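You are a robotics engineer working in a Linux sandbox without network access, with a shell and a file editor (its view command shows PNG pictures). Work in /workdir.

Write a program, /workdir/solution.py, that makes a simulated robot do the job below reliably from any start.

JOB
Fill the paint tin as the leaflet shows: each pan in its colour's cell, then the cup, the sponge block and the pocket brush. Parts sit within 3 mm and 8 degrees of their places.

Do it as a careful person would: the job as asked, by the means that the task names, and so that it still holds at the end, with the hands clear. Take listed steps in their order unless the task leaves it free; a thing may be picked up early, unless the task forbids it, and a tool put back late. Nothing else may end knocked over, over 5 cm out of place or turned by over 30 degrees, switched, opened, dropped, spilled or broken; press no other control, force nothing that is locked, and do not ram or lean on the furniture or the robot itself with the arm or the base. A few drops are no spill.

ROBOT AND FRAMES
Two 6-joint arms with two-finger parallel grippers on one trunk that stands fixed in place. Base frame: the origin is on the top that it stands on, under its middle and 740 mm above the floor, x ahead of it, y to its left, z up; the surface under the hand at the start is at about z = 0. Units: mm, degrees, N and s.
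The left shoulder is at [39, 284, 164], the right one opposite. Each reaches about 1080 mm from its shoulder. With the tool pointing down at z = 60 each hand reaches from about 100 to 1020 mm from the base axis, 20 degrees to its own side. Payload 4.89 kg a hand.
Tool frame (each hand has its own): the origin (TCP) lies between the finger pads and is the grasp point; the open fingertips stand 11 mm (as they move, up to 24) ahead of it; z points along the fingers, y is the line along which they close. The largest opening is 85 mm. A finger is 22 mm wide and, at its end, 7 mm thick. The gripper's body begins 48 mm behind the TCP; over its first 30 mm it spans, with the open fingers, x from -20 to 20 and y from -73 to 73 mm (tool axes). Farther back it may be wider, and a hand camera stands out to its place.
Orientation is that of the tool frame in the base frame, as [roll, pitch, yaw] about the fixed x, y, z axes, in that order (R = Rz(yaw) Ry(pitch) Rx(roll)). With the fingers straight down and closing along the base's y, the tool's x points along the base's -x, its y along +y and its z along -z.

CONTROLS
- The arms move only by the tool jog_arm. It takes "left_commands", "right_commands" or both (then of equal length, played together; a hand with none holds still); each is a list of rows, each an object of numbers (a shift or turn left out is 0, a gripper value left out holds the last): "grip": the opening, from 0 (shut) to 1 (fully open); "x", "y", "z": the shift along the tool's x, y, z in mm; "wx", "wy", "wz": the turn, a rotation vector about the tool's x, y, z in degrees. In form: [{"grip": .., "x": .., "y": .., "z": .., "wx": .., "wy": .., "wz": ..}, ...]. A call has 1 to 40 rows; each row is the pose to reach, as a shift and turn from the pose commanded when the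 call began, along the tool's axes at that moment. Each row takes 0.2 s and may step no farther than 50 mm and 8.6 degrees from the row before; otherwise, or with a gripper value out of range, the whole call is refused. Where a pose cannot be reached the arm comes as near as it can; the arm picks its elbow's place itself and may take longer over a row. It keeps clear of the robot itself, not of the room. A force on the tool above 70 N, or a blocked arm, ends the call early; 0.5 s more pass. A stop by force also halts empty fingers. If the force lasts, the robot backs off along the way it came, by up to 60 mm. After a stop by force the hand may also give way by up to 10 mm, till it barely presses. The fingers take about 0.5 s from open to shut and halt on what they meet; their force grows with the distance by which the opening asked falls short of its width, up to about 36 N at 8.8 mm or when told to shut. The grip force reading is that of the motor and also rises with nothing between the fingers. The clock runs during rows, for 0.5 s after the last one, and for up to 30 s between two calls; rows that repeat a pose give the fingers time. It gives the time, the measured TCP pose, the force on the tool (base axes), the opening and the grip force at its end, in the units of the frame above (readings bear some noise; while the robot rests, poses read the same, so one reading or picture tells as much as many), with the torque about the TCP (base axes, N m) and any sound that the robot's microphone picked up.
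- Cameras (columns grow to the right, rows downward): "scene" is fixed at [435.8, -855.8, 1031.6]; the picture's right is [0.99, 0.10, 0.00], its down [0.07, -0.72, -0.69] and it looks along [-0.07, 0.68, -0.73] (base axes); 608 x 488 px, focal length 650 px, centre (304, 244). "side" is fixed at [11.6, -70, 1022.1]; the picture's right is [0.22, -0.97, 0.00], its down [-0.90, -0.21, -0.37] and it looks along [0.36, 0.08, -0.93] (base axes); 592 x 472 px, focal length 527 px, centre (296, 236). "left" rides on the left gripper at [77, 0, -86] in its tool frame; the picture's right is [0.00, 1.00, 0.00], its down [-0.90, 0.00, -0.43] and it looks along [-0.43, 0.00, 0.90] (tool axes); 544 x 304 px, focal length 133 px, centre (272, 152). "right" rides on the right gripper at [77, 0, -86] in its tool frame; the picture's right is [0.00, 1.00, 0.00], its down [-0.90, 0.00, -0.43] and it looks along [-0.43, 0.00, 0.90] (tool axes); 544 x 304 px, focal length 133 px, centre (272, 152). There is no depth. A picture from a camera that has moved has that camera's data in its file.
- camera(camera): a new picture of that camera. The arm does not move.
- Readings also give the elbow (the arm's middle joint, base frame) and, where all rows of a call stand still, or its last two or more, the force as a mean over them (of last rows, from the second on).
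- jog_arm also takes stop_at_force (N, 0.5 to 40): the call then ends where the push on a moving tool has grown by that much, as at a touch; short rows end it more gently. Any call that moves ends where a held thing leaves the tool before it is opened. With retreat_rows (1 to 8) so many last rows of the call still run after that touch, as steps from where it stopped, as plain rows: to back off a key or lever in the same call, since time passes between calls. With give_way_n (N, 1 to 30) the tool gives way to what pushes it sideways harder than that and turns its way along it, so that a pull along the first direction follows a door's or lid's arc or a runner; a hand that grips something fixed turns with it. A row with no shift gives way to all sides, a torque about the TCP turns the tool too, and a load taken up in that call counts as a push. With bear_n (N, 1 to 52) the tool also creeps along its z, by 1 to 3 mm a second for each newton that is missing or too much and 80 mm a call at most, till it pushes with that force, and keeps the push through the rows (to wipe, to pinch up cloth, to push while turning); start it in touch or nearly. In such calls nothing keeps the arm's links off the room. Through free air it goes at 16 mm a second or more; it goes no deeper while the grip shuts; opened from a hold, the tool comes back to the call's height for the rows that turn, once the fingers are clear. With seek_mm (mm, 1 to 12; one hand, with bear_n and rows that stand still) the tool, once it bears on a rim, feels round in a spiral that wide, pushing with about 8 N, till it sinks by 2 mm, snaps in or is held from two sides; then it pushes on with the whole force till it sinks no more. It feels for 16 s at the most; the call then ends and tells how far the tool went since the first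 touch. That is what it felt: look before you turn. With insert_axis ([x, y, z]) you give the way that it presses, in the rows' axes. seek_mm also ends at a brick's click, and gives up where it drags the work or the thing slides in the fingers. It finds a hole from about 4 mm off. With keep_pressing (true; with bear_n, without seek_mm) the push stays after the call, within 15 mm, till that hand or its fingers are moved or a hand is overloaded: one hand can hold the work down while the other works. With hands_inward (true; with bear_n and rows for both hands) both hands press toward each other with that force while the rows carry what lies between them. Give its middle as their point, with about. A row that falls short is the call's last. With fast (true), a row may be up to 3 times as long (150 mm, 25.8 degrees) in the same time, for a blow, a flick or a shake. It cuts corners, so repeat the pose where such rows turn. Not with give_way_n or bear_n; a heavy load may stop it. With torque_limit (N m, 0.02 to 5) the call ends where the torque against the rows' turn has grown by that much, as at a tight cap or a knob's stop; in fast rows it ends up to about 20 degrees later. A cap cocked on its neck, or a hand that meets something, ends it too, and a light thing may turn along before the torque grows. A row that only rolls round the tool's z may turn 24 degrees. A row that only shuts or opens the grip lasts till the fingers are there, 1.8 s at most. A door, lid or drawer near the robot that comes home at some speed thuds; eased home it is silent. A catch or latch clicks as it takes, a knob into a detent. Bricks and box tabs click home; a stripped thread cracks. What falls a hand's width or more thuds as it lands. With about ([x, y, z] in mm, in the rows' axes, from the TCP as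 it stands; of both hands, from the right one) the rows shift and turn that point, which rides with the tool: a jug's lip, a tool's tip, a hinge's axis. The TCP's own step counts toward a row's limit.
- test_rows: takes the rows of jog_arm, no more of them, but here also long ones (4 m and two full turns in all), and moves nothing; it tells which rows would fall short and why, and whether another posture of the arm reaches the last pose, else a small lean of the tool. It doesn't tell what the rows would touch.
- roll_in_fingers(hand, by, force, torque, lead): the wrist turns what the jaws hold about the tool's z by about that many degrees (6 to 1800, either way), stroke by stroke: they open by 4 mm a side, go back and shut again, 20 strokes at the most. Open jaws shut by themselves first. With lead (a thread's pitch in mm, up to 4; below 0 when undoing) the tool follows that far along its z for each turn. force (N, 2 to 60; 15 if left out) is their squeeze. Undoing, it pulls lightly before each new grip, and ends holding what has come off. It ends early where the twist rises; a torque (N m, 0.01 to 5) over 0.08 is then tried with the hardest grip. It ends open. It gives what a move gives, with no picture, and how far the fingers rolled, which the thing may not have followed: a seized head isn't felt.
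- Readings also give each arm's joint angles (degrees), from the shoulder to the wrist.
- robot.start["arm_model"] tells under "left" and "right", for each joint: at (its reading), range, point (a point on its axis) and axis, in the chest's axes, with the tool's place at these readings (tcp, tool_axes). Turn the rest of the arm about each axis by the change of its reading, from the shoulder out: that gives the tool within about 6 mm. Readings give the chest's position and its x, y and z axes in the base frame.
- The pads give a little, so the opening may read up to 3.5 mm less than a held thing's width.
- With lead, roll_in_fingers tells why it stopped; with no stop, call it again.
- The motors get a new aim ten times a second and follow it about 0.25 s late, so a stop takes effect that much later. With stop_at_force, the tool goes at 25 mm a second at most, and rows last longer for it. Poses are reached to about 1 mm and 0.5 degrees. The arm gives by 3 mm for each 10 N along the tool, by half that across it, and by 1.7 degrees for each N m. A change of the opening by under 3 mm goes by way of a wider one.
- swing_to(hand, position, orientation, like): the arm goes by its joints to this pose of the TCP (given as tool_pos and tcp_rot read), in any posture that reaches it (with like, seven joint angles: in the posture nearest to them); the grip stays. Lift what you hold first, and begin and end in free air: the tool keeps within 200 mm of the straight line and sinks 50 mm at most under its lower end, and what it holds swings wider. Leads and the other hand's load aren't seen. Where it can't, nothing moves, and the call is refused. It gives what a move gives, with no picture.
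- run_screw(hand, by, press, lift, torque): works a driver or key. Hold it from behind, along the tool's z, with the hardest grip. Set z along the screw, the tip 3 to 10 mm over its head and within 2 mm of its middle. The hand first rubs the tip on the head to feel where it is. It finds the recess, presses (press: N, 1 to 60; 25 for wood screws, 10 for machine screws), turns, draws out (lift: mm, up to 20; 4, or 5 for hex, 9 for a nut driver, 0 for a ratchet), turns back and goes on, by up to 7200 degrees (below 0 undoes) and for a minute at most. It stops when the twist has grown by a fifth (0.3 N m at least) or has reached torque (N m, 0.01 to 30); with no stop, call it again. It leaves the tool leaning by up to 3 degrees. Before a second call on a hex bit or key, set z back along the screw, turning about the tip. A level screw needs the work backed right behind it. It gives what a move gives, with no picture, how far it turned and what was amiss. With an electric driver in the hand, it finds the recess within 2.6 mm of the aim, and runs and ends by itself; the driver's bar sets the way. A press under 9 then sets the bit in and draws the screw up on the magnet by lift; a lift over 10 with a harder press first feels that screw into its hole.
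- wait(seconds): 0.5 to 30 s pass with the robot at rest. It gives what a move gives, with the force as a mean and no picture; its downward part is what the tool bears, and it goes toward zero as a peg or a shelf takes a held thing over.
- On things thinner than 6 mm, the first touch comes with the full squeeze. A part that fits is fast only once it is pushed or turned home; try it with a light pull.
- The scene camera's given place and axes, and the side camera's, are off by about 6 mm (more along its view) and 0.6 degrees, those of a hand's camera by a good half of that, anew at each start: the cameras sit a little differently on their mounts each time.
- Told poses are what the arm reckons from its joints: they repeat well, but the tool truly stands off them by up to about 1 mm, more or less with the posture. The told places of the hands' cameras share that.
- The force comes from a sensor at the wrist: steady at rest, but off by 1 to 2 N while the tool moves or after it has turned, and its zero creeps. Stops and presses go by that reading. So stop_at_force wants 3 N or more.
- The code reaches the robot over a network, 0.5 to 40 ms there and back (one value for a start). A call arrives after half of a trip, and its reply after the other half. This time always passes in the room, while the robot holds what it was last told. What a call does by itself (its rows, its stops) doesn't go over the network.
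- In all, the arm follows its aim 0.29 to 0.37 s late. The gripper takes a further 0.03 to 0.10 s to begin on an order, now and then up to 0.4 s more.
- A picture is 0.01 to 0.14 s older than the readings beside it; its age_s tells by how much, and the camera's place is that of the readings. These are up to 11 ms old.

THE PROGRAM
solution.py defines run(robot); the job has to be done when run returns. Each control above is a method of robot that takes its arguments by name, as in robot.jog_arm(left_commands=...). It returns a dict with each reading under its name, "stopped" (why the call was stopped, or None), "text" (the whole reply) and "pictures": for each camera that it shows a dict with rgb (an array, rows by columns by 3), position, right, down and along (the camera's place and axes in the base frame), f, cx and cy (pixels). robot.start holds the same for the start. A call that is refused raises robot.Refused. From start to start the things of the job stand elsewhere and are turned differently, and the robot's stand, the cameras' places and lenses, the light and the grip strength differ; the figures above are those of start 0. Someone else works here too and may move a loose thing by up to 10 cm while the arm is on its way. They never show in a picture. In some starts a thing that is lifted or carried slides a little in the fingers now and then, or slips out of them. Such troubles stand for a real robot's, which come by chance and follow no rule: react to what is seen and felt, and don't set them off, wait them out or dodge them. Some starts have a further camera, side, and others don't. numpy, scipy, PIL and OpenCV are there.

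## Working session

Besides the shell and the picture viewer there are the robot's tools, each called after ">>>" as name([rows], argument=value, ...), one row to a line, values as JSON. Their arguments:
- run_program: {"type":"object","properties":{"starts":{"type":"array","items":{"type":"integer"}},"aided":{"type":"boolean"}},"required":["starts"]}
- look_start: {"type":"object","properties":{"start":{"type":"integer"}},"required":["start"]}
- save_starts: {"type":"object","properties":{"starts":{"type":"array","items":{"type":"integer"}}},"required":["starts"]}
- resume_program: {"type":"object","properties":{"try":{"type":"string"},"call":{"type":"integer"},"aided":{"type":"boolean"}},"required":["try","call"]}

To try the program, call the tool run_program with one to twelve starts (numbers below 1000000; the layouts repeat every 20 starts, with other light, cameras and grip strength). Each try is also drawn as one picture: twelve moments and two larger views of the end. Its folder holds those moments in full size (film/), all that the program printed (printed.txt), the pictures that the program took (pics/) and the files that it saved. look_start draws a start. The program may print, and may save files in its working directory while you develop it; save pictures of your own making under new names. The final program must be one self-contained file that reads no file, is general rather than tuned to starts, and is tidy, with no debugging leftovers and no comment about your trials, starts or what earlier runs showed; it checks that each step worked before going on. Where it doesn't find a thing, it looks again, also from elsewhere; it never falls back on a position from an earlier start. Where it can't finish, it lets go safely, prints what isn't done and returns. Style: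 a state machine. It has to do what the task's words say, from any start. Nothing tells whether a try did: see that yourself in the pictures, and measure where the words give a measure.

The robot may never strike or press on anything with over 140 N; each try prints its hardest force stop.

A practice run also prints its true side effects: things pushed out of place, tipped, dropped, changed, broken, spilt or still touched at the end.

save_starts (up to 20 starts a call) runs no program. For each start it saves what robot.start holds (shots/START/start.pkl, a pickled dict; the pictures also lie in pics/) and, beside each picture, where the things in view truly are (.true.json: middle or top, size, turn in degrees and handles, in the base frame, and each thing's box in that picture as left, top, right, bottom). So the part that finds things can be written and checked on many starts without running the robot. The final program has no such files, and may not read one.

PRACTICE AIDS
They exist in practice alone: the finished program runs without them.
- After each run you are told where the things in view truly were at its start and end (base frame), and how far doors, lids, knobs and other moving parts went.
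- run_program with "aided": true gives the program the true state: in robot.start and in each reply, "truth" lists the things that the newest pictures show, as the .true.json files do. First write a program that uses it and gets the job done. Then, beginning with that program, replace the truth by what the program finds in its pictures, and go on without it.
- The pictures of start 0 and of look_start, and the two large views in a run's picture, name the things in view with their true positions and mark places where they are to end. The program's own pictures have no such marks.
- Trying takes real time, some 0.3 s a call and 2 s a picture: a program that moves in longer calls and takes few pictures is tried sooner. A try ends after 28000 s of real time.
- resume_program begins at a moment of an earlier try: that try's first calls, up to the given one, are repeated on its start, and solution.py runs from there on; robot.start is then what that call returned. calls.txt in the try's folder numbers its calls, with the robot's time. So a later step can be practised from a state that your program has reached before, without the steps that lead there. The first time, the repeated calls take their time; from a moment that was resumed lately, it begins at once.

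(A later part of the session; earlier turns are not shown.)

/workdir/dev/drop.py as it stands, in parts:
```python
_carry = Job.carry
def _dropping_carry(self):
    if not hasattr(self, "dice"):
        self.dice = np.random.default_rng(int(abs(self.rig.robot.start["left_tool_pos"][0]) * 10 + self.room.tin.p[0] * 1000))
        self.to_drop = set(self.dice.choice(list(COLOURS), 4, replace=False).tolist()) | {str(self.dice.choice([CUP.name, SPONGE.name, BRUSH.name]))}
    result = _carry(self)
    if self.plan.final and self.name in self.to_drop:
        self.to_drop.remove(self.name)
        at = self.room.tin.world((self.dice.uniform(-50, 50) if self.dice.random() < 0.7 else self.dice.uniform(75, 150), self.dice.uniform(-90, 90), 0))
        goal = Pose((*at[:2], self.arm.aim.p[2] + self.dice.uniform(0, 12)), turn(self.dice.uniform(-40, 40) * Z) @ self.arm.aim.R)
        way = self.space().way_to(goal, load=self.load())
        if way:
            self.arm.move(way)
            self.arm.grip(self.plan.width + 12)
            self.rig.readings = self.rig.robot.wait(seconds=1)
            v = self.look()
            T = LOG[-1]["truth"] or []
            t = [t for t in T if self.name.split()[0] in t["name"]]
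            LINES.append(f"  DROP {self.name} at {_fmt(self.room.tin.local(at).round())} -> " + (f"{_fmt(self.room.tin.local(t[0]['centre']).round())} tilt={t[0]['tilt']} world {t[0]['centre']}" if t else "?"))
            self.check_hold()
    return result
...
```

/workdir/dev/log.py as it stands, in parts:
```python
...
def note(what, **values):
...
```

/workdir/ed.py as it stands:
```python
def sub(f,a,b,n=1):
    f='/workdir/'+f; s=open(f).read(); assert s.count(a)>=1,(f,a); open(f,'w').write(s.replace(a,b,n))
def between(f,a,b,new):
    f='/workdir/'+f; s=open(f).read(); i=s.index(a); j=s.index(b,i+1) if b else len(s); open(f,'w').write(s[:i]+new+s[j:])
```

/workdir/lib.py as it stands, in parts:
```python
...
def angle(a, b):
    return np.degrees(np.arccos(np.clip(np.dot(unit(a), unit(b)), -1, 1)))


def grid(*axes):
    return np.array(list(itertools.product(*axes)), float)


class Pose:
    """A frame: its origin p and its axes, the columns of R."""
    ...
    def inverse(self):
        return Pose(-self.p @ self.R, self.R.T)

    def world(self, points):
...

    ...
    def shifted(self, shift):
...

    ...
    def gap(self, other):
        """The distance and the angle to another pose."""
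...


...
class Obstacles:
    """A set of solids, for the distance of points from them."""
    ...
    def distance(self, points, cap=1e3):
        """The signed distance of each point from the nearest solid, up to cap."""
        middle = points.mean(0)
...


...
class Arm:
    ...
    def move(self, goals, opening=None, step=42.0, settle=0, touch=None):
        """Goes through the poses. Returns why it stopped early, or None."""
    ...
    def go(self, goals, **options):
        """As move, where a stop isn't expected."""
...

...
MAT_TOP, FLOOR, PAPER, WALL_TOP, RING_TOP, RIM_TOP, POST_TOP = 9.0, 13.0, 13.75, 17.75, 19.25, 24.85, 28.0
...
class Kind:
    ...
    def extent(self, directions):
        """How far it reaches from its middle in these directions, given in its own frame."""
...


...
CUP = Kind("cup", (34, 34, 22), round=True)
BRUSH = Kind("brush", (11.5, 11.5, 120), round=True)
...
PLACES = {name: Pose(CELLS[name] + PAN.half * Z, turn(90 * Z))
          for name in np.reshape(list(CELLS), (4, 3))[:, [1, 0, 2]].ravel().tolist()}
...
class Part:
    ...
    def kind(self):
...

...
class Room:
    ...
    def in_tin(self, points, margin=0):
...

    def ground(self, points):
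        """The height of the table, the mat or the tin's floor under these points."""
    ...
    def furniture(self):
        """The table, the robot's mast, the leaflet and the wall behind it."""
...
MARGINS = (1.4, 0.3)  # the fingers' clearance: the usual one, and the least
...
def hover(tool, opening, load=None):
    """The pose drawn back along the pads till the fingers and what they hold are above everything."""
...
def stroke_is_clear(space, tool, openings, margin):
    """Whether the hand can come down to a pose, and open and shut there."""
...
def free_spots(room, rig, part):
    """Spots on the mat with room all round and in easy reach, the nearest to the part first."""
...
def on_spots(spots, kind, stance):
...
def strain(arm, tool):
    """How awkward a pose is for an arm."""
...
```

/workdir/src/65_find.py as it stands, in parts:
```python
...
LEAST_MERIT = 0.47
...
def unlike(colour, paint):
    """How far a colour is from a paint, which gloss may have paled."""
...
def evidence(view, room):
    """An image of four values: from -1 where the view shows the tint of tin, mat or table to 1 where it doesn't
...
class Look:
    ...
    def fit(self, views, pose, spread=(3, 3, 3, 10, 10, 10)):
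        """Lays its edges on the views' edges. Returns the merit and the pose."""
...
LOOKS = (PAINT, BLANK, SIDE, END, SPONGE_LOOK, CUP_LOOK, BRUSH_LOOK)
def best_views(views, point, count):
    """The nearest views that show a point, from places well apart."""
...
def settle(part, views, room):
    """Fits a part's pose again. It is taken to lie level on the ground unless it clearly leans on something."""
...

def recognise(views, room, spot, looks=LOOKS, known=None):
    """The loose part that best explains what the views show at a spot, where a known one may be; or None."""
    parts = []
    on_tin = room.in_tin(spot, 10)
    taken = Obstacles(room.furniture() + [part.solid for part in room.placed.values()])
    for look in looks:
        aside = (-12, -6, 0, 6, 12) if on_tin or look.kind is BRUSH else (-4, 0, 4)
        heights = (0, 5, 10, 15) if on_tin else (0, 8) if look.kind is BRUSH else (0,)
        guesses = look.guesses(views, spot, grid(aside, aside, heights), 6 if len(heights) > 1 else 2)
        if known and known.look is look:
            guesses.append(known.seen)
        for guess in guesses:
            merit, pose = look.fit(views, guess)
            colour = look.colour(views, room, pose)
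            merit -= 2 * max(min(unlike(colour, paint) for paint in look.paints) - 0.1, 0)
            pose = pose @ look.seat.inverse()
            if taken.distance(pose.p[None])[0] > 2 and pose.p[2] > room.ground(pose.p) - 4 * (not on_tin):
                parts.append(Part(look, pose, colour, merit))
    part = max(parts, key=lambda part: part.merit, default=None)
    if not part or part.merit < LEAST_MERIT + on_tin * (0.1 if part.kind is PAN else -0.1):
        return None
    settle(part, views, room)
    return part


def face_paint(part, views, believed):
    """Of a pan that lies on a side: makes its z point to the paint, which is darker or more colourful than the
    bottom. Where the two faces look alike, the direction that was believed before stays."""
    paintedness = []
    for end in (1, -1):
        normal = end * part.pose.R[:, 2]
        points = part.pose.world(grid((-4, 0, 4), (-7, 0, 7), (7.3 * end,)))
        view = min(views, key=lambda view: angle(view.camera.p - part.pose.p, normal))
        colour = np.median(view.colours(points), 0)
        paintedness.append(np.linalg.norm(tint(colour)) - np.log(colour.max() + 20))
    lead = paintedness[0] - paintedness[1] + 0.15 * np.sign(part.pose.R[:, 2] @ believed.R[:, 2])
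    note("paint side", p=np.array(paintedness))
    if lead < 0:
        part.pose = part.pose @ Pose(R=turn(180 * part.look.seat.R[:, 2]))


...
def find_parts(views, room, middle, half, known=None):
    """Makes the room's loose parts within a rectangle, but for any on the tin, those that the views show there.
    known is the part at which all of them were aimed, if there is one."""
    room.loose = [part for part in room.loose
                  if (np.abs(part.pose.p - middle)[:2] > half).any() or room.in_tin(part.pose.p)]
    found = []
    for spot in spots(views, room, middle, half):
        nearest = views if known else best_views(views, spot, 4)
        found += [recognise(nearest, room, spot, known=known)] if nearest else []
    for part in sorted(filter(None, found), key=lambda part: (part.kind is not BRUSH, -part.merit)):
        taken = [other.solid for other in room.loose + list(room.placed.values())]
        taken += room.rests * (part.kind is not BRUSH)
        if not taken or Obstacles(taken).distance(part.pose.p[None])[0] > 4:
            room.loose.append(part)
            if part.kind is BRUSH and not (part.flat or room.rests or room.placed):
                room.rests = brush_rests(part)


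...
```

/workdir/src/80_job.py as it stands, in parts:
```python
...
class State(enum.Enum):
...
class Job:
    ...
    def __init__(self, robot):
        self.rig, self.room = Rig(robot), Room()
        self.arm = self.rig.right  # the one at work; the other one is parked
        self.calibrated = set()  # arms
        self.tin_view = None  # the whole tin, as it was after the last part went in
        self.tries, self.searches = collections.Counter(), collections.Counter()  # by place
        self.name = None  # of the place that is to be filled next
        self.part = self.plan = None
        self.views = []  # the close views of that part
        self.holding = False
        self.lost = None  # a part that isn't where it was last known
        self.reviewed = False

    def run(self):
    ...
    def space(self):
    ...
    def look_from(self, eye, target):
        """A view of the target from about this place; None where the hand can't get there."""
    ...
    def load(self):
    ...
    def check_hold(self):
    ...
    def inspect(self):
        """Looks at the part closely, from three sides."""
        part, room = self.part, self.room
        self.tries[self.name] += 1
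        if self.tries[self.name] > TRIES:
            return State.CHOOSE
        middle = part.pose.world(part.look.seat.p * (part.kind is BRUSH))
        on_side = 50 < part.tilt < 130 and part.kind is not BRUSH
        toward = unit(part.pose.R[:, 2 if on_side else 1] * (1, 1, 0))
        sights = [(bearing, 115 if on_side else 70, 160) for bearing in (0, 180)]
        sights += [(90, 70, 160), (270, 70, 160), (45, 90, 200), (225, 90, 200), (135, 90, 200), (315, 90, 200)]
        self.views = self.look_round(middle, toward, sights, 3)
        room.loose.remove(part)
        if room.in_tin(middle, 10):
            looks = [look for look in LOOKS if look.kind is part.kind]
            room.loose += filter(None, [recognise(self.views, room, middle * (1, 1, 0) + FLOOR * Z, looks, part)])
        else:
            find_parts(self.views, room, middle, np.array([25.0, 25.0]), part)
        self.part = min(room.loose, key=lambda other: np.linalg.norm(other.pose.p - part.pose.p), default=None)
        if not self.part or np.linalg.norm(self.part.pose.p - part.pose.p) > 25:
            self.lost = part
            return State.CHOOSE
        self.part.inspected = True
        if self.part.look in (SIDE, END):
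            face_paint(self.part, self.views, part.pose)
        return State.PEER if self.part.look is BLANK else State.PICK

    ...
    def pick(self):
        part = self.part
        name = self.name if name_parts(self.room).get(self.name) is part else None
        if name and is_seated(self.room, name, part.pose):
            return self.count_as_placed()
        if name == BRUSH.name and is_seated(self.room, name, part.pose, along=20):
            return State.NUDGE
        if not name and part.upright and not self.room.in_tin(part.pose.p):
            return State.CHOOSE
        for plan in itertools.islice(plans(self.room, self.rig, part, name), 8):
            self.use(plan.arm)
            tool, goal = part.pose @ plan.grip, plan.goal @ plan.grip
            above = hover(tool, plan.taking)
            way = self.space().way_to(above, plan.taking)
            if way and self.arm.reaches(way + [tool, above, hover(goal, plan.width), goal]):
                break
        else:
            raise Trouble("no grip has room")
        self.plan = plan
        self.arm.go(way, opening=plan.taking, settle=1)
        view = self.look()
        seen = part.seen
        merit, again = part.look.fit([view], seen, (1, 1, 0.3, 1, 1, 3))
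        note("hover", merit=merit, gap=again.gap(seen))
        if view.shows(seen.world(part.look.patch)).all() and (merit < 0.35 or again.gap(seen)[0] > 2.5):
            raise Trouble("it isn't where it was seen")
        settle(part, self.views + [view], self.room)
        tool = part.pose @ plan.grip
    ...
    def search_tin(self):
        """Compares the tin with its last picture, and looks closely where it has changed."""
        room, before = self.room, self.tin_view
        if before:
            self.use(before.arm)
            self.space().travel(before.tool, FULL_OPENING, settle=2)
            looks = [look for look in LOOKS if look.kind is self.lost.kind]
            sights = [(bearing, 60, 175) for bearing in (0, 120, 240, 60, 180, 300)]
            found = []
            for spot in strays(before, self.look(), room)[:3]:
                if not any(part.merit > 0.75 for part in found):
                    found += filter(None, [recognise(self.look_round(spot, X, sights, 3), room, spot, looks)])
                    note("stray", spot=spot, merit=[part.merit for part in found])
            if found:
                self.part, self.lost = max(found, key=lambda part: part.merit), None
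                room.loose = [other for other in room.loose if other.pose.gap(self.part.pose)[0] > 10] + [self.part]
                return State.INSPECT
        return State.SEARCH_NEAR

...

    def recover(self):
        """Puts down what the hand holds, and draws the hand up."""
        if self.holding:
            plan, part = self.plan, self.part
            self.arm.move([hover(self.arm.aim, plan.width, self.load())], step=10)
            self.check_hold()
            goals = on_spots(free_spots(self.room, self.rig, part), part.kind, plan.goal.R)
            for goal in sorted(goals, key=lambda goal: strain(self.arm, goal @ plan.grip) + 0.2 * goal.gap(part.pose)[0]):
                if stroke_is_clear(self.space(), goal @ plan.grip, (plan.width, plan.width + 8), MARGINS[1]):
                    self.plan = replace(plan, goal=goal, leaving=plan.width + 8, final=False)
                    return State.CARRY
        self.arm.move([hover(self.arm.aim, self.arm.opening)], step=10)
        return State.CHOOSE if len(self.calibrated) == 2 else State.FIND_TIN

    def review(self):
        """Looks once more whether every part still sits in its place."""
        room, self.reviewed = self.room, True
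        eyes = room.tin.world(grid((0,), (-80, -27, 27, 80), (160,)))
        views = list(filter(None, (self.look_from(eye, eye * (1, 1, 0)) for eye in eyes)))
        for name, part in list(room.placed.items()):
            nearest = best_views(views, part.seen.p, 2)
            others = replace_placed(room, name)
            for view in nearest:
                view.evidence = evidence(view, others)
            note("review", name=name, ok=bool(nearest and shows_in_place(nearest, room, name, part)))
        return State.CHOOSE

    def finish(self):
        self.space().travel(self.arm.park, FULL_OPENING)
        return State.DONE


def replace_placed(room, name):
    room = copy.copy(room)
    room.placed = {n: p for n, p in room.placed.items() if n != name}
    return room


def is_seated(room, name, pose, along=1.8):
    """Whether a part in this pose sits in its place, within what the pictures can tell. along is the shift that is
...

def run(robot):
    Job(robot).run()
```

```bash
cd /workdir; python3 - <<'E'
from ed import *
f='src/65_find.py'
between(f,"def recognise(","def face_paint(",'''def recognise(views, room, spot, known=None):
    """The loose part that best explains what the views show at a spot; None if none does. known is a part that is
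    thought to be about there. On the tin, which is busy and mirrors, nothing else is sought."""
    on_tin = room.in_tin(spot, 10)
    taken = Obstacles(room.furniture() + [part.solid for part in room.placed.values()])
    parts = []
    for look in [look for look in LOOKS if not (known and on_tin) or look.kind is known.kind]:
        same = known and known.look is look
        paints = [known.colour] if same and on_tin else look.paints
        aside = (-12, -6, 0, 6, 12) if on_tin or look.kind is BRUSH else (-4, 0, 4)
        heights = (0, 5, 10, 15) if on_tin else (0, 8) if look.kind is BRUSH else (0,)
        guesses = look.guesses(views, spot, grid(aside, aside, heights), 6 if len(heights) > 1 else 2)
        for guess in guesses + ([known.seen] if same else []):
            merit, pose = look.fit(views, guess)
            colour = look.colour(views, room, pose)
            merit -= 2 * max(min(unlike(colour, paint) for paint in paints) - (0.25 if on_tin else 0.1), 0)
            pose = pose @ look.seat.inverse()
            if taken.distance(pose.p[None])[0] > 2 and pose.p[2] > room.ground(pose.p) - 4:
                parts.append(Part(look, pose, paints[0] if same and on_tin else colour, merit))
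    part = max(parts, key=lambda part: part.merit, default=None)
    if not part or part.merit < LEAST_MERIT + 0.1 * room.in_tin(part.pose.p):
        return None
    settle(part, views, room)
    return part


''')
sub(f,"recognise(nearest, room, spot, known=known)","recognise(nearest, room, spot, known)")
f='src/80_job.py'
sub(f,'''            looks = [look for look in LOOKS if look.kind is part.kind]
            room.loose += filter(None, [recognise(self.views, room, middle * (1, 1, 0) + FLOOR * Z, looks, part)])
''','''            room.loose += filter(None, [recognise(self.views, room, middle * (1, 1, 0) + FLOOR * Z, part)])
''')
sub(f,"            looks = [look for look in LOOKS if look.kind is self.lost.kind]\n","")
sub(f,"room, spot, looks)])","room, spot, self.lost)])")
between(f,"    def recover(self):","    def finish(self):",'''    def recover(self):
        """Draws the hand up, and puts down what it holds: on a free spot, or at last right where it is."""
        room, plan, part = self.room, self.plan, self.part
        self.arm.move([hover(self.arm.aim, self.arm.opening, self.load() if self.holding else None)], step=10)
        if not self.holding:
            return State.CHOOSE if len(self.calibrated) == 2 else State.FIND_TIN
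        self.check_hold()
        self.setbacks += 1
        self.plan = replace(plan, leaving=plan.width + 8, final=False)
        goals = on_spots(free_spots(room, self.rig, part)[self.setbacks - 1:], part.kind, plan.goal.R)
        for goal in sorted(goals, key=lambda goal: strain(self.arm, goal @ plan.grip) + goal.gap(part.pose)[0] / 5):
            if stroke_is_clear(self.space(), goal @ plan.grip, (plan.width, self.plan.leaving), MARGINS[1]):
                self.plan.goal = goal
                return State.CARRY
        drop = part.pose.p[2] - room.ground(part.pose.p) - part.kind.extent(part.pose.R[2])
        self.plan.goal = part.pose.shifted(-drop * Z)
        return State.PUT_DOWN

    def review(self):
        """Looks once more whether every part still sits in its place."""
        room, self.reviewed = self.room, True
        eyes = room.tin.world(grid((0,), (-80, -27, 27, 80), (160,)))
        views = list(filter(None, (self.look_from(eye, eye * (1, 1, 0)) for eye in eyes)))
        for name, part in list(room.placed.items()):
            del room.placed[name]
            nearest = best_views(views, part.seen.p, 2)
            for view in nearest:
                view.evidence = evidence(view, room)
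            if not nearest or shows_in_place(nearest, room, name, part):
                room.placed[name] = part
            else:
                room.loose.append(part)
        return State.CHOOSE

''')
between(f,"def replace_placed(","def run(robot)",'''def is_seated(room, name, pose, play=2.2, along=2.2):
    """Whether a part in this pose sits in its place, with this play across its z and along it."""
    off = (room.tin @ PLACES[name]).inverse() @ pose
    askew = 0 if name in (CUP.name, BRUSH.name) else angle(off.R[:, 0], X)
    return (np.linalg.norm(off.p[:2]) < play and abs(off.p[2]) < along
            and angle(off.R[:, 2], Z) < 7 and min(askew, 180 - askew) < 7)


def shows_in_place(views, room, name, part):
    """Whether the views leave no doubt that a part sits in its place."""
    seat = room.tin @ PLACES[name] @ part.look.seat
    merit, seen = part.look.fit(views, seat, (2, 2, 0.01, 0.01, 0.01, 5))
    colour = part.look.colour(views, room, seen)
    note("check", merit=merit, gap=seen.gap(seat), unlike=unlike(colour, part.colour))
    return (merit > 0.38 and unlike(colour, part.colour) < 0.4
            and is_seated(room, name, seen @ part.look.seat.inverse(), play=1.7))


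''')
sub(f,"        if name and is_seated(self.room, name, part.pose):","        if name and is_seated(self.room, name, part.pose, along=1.6 if part.kind is BRUSH else 2.2):")
sub(f,"        self.plan = plan\n        self.arm.go(way","        self.plan, self.setbacks = plan, 0\n        self.arm.go(way")
sub(f,"        self.holding = False\n        self.lost = None","        self.holding = False\n        self.setbacks = 0  # since it was taken\n        self.lost = None")
sub('dev/drop.py',"    result = _carry(self)\n","""    if self.plan.final and self.name == BRUSH.name and not hasattr(self, "shoved"):
        self.shoved = True
        self.plan.goal = self.plan.goal @ Pose((0, 0, self.dice.choice([-7, -4, 4, 7])))
    result = _carry(self)
""")
sub('dev/drop.py',"4, replace=False","3, replace=False")
E
python3 build.py dev/log.py dev/drop.py; python3 -c "import solution"
```

```text
(no output)
```

>>> run_program(starts=[28,34,47], aided=true)

```text
start 28: the program ran to its end; ended at 1611 s after 1412 calls; force stops 0; side effects: none; picture: runs/015_start28/film.png
truly, at the start (base frame, mm): white paint pan middle [492.0, -296.0, 17.0], turned 39.0 degrees; yellow paint pan middle [461.0, 437.0, 8.0], turned -163.0 degrees; orange paint pan middle [440.0, -203.0, 17.0], turned 159.0 degrees; red paint pan middle [430.0, 213.0, 17.0], turned 7.0 degrees; pink paint pan middle [292.0, -338.0, 8.0], turned 83.0 degrees; purple paint pan middle [493.0, 308.0, 17.0], turned 125.0 degrees; blue paint pan middle [402.0, -330.0, 10.0], turned -2.0 degrees; teal paint pan middle [426.0, 320.0, 17.0], turned 61.0 degrees; green paint pan middle [222.0, -102.0, 17.0], turned -160.0 degrees; brown paint pan middle [485.0, 357.0, 17.0], turned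 -80.0 degrees; grey paint pan middle [380.0, -164.0, 17.0], turned -105.0 degrees; black paint pan middle [248.0, 267.0, 17.0], turned 7.0 degrees; small water cup middle [235.0, -190.0, 20.0], turned 111.0 degrees; sponge block middle [506.0, -238.0, 14.0], turned 80.0 degrees; pocket brush middle [390.0, 359.0, 23.0], turned 90.0 degrees; leaflet middle [617.0, 50.0, 133.0], turned -93.0 degrees
truly, at the end (base frame, mm): white paint pan middle [444.0, -189.0, 17.0], turned 1.0 degrees; yellow paint pan middle [319.0, 112.0, 21.0], turned 90.0 degrees; orange paint pan middle [319.0, 89.0, 21.0], turned -90.0 degrees; red paint pan middle [319.0, 64.0, 21.0], turned -90.0 degrees; pink paint pan middle [319.0, 137.0, 21.0], turned -90.0 degrees; purple paint pan middle [319.0, 17.0, 21.0], turned 90.0 degrees; blue paint pan middle [261.0, 137.0, 21.0], turned 90.0 degrees; teal paint pan middle [261.0, 112.0, 21.0], turned 90.0 degrees; green paint pan middle [261.0, 88.0, 21.0], turned -90.0 degrees; brown paint pan middle [261.0, 64.0, 21.0], turned -90.0 degrees; grey paint pan middle [261.0, 41.0, 21.0], turned -90.0 degrees; black paint pan middle [261.0, 17.0, 21.0], turned 90.0 degrees; small water cup middle [322.0, -28.0, 24.0], turned 166.0 degrees; sponge block middle [259.0, -28.0, 22.0], turned 90.0 degrees; pocket brush middle [290.0, 77.0, 27.0], turned 0.0 degrees; leaflet middle [617.0, 50.0, 133.0], turned -93.0 degrees
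truly, parts that move: paint tin lid turns from 0 (shut) to 180 (open) degrees: 180 at the start, 180 to 180 on the way, 180 at the end
carry (green): the fingers are 42.0 mm apart and don't hold it
carry (black): the fingers are 42.0 mm apart and don't hold it
carry (sponge block): the fingers are 38.1 mm apart and don't hold it
Not in place: pink
cpu 83 time 1611 pics 336 tries 51

start 34: the program ran to its end; ended at 2206 s after 2027 calls; force stops 0; side effects: tin brush is still touched; picture: runs/015_start34/film.png
truly, at the start (base frame, mm): white paint pan middle [466.0, -132.0, 10.0], turned 89.0 degrees; yellow paint pan middle [315.0, 301.0, 17.0], turned 104.0 degrees; orange paint pan middle [367.0, -121.0, 17.0], turned 3.0 degrees; red paint pan middle [191.0, 249.0, 17.0], turned -16.0 degrees; pink paint pan middle [296.0, -141.0, 17.0], turned -75.0 degrees; purple paint pan middle [232.0, 402.0, 17.0], turned 37.0 degrees; blue paint pan middle [370.0, 231.0, 17.0], turned -39.0 degrees; teal paint pan middle [306.0, 490.0, 8.0], turned -157.0 degrees; green paint pan middle [173.0, -186.0, 17.0], turned -180.0 degrees; brown paint pan middle [281.0, 548.0, 8.0], turned 166.0 degrees; grey paint pan middle [297.0, -269.0, 13.0], turned -24.0 degrees; black paint pan middle [277.0, 372.0, 17.0], turned -78.0 degrees; small water cup middle [335.0, -69.0, 20.0], turned 134.0 degrees; sponge block middle [515.0, -198.0, 9.0], turned -134.0 degrees; pocket brush middle [340.0, 409.0, 23.0], turned 90.0 degrees; leaflet middle [570.0, 100.0, 133.0], turned -90.0 degrees
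truly, at the end (base frame, mm): white paint pan middle [395.0, -200.0, 17.0], turned 89.0 degrees; yellow paint pan middle [270.0, 161.0, 21.0], turned 90.0 degrees; orange paint pan middle [269.0, 137.0, 21.0], turned 91.0 degrees; red paint pan middle [270.0, 113.0, 21.0], turned -90.0 degrees; pink paint pan middle [270.0, 89.0, 21.0], turned -90.0 degrees; purple paint pan middle [269.0, 65.0, 21.0], turned -90.0 degrees; blue paint pan middle [236.0, 141.0, 26.0], turned -180.0 degrees; teal paint pan middle [212.0, 161.0, 21.0], turned 90.0 degrees; green paint pan middle [230.0, -124.0, 17.0], turned -150.0 degrees; brown paint pan middle [211.0, 114.0, 21.0], turned 90.0 degrees; grey paint pan middle [212.0, 89.0, 21.0], turned -90.0 degrees; black paint pan middle [212.0, 66.0, 21.0], turned -90.0 degrees; small water cup middle [359.0, 126.0, 24.0], turned 173.0 degrees; sponge block middle [210.0, 21.0, 22.0], turned -90.0 degrees; pocket brush middle [381.0, 308.0, 15.0], turned 90.0 degrees; paint tin lid middle [369.0, 99.0, 13.0], turned to 180.0 degrees (shut 0.0, open 180.0)
truly, parts that move: paint tin lid turns from 0 (shut) to 180 (open) degrees: 180 at the start, 180 to 180 on the way, 180 at the end
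carry (yellow): the fingers are 30.8 mm apart and don't hold it
carry (blue): the fingers are 42.0 mm apart and don't hold it
pick (blue): no grip has room
pick (blue): no grip has room
pick (blue): no grip has room
pick (blue): no grip has room
pick (blue): no grip has room
pick (blue): no grip has room
pick (blue): no grip has room
pick (blue): no grip has room
pick (blue): no grip has room
pick (blue): no grip has room
pick (blue): no grip has room
pick (blue): no grip has room
pick (blue): no grip has room
pick (blue): no grip has room
carry (cup): the fingers are 46.4 mm apart and don't hold it
Traceback (most recent call last):
  File "solution.py", line 2042, in run
    job.run()
    ~~~~~~~^^
  File "solution.py", line 1571, in run
    state = getattr(self, state.name.lower())()
  File "solution.py", line 2058, in _dropping_carry
    result = _carry(self)
  File "solution.py", line 2019, in outer
    raise SystemError("dev time cap")
SystemError: dev time cap

cpu 194 time 2206 pics 474 tries 72

start 47: the program ran to its end; ended at 1674 s after 1362 calls; force stops 0; side effects: none; picture: runs/015_start47/film.png
truly, at the start (base frame, mm): white paint pan middle [193.0, -371.0, 17.0], turned 132.0 degrees; yellow paint pan middle [484.0, 170.0, 8.0], turned -26.0 degrees; orange paint pan middle [192.0, -316.0, 17.0], turned 110.0 degrees; red paint pan middle [365.0, 257.0, 17.0], turned 70.0 degrees; pink paint pan middle [243.0, -421.0, 17.0], turned 121.0 degrees; purple paint pan middle [464.0, -110.0, 10.0], turned 35.0 degrees; blue paint pan middle [305.0, -409.0, 17.0], turned 125.0 degrees; teal paint pan middle [323.0, 130.0, 17.0], turned 81.0 degrees; green paint pan middle [339.0, -472.0, 13.0], turned 137.0 degrees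; brown paint pan middle [271.0, 298.0, 8.0], turned -27.0 degrees; grey paint pan middle [388.0, -514.0, 8.0], turned -106.0 degrees; black paint pan middle [181.0, 158.0, 17.0], turned 156.0 degrees; small water cup middle [200.0, -247.0, 20.0], turned -19.0 degrees; sponge block middle [261.0, -259.0, 18.0], turned -144.0 degrees; pocket brush middle [340.0, 209.0, 23.0], turned 90.0 degrees; leaflet middle [570.0, -100.0, 133.0], turned -90.0 degrees
truly, at the end (base frame, mm): white paint pan middle [321.0, 66.0, 19.0], turned 123.0 degrees; yellow paint pan middle [270.0, -38.0, 21.0], turned -89.0 degrees; orange paint pan middle [269.0, -62.0, 21.0], turned 90.0 degrees; red paint pan middle [270.0, -86.0, 21.0], turned -90.0 degrees; pink paint pan middle [270.0, -110.0, 21.0], turned 90.0 degrees; purple paint pan middle [270.0, -134.0, 21.0], turned 90.0 degrees; blue paint pan middle [212.0, -15.0, 21.0], turned -90.0 degrees; teal paint pan middle [212.0, -38.0, 21.0], turned 90.0 degrees; green paint pan middle [211.0, -62.0, 21.0], turned -90.0 degrees; brown paint pan middle [211.0, -86.0, 21.0], turned -90.0 degrees; grey paint pan middle [212.0, -110.0, 21.0], turned -90.0 degrees; black paint pan middle [212.0, -134.0, 21.0], turned 90.0 degrees; small water cup middle [272.0, -178.0, 24.0], turned 14.0 degrees; sponge block middle [210.0, -178.0, 22.0], turned -89.0 degrees; pocket brush middle [241.0, -72.0, 27.0], turned 0.0 degrees; leaflet middle [570.0, -100.0, 133.0], turned -90.0 degrees
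truly, parts that move: paint tin lid turns from 0 (shut) to 180 (open) degrees: 180 at the start, 180 to 180 on the way, 180 at the end
carry (yellow): the fingers are 31.2 mm apart and don't hold it
carry (white): the fingers are 42.0 mm apart and don't hold it
carry (grey): the fingers are 31.2 mm apart and don't hold it
carry (sponge block): the fingers are 38.0 mm apart and don't hold it
Not in place: white
cpu 82 time 1674 pics 308 tries 42
```

```bash
cd /workdir && ls && wc -l src/*.py dev/*.py && ls runs | tail -20
```

```text
an.py
ba.npy
ba.py
ba2.py
ba3.py
ba4.py
base.py
build.py
cal.pkl
dev
ed.py
lib.py
off.py
pics
runs
shots
solution.py
src
src_013
start0
t1.py
t10.py
t11.py
t12.py
t13.py
t14.py
t15.py
t16.py
t17.py
t18.py
t19.py
t2.py
t20.py
t21.py
t22.py
t3.py
t4.py
t5.py
t6.py
t7.py
t8.py
t9.py
tinfit.pkl
util.py
v
    18 src/00_head.py
   113 src/10_geometry.py
   252 src/20_arm.py
   178 src/30_view.py
   174 src/40_tin.py
   111 src/50_shapes.py
   144 src/60_room.py
   350 src/65_find.py
   167 src/70_grips.py
   469 src/80_job.py
    70 dev/collect.py
    25 dev/drop.py
    15 dev/flip.py
    69 dev/log.py
    16 dev/near.py
    19 dev/selfcol.py
  2190 total
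009_start5
009_start7
009_start8
010_start0
011_start6
012_start0
012_start12
012_start5
012_start8
013_start109
013_start131
013_start21
013_start42
013_start64
013_start87
014_start26
014_start51
015_start28
015_start34
015_start47
```

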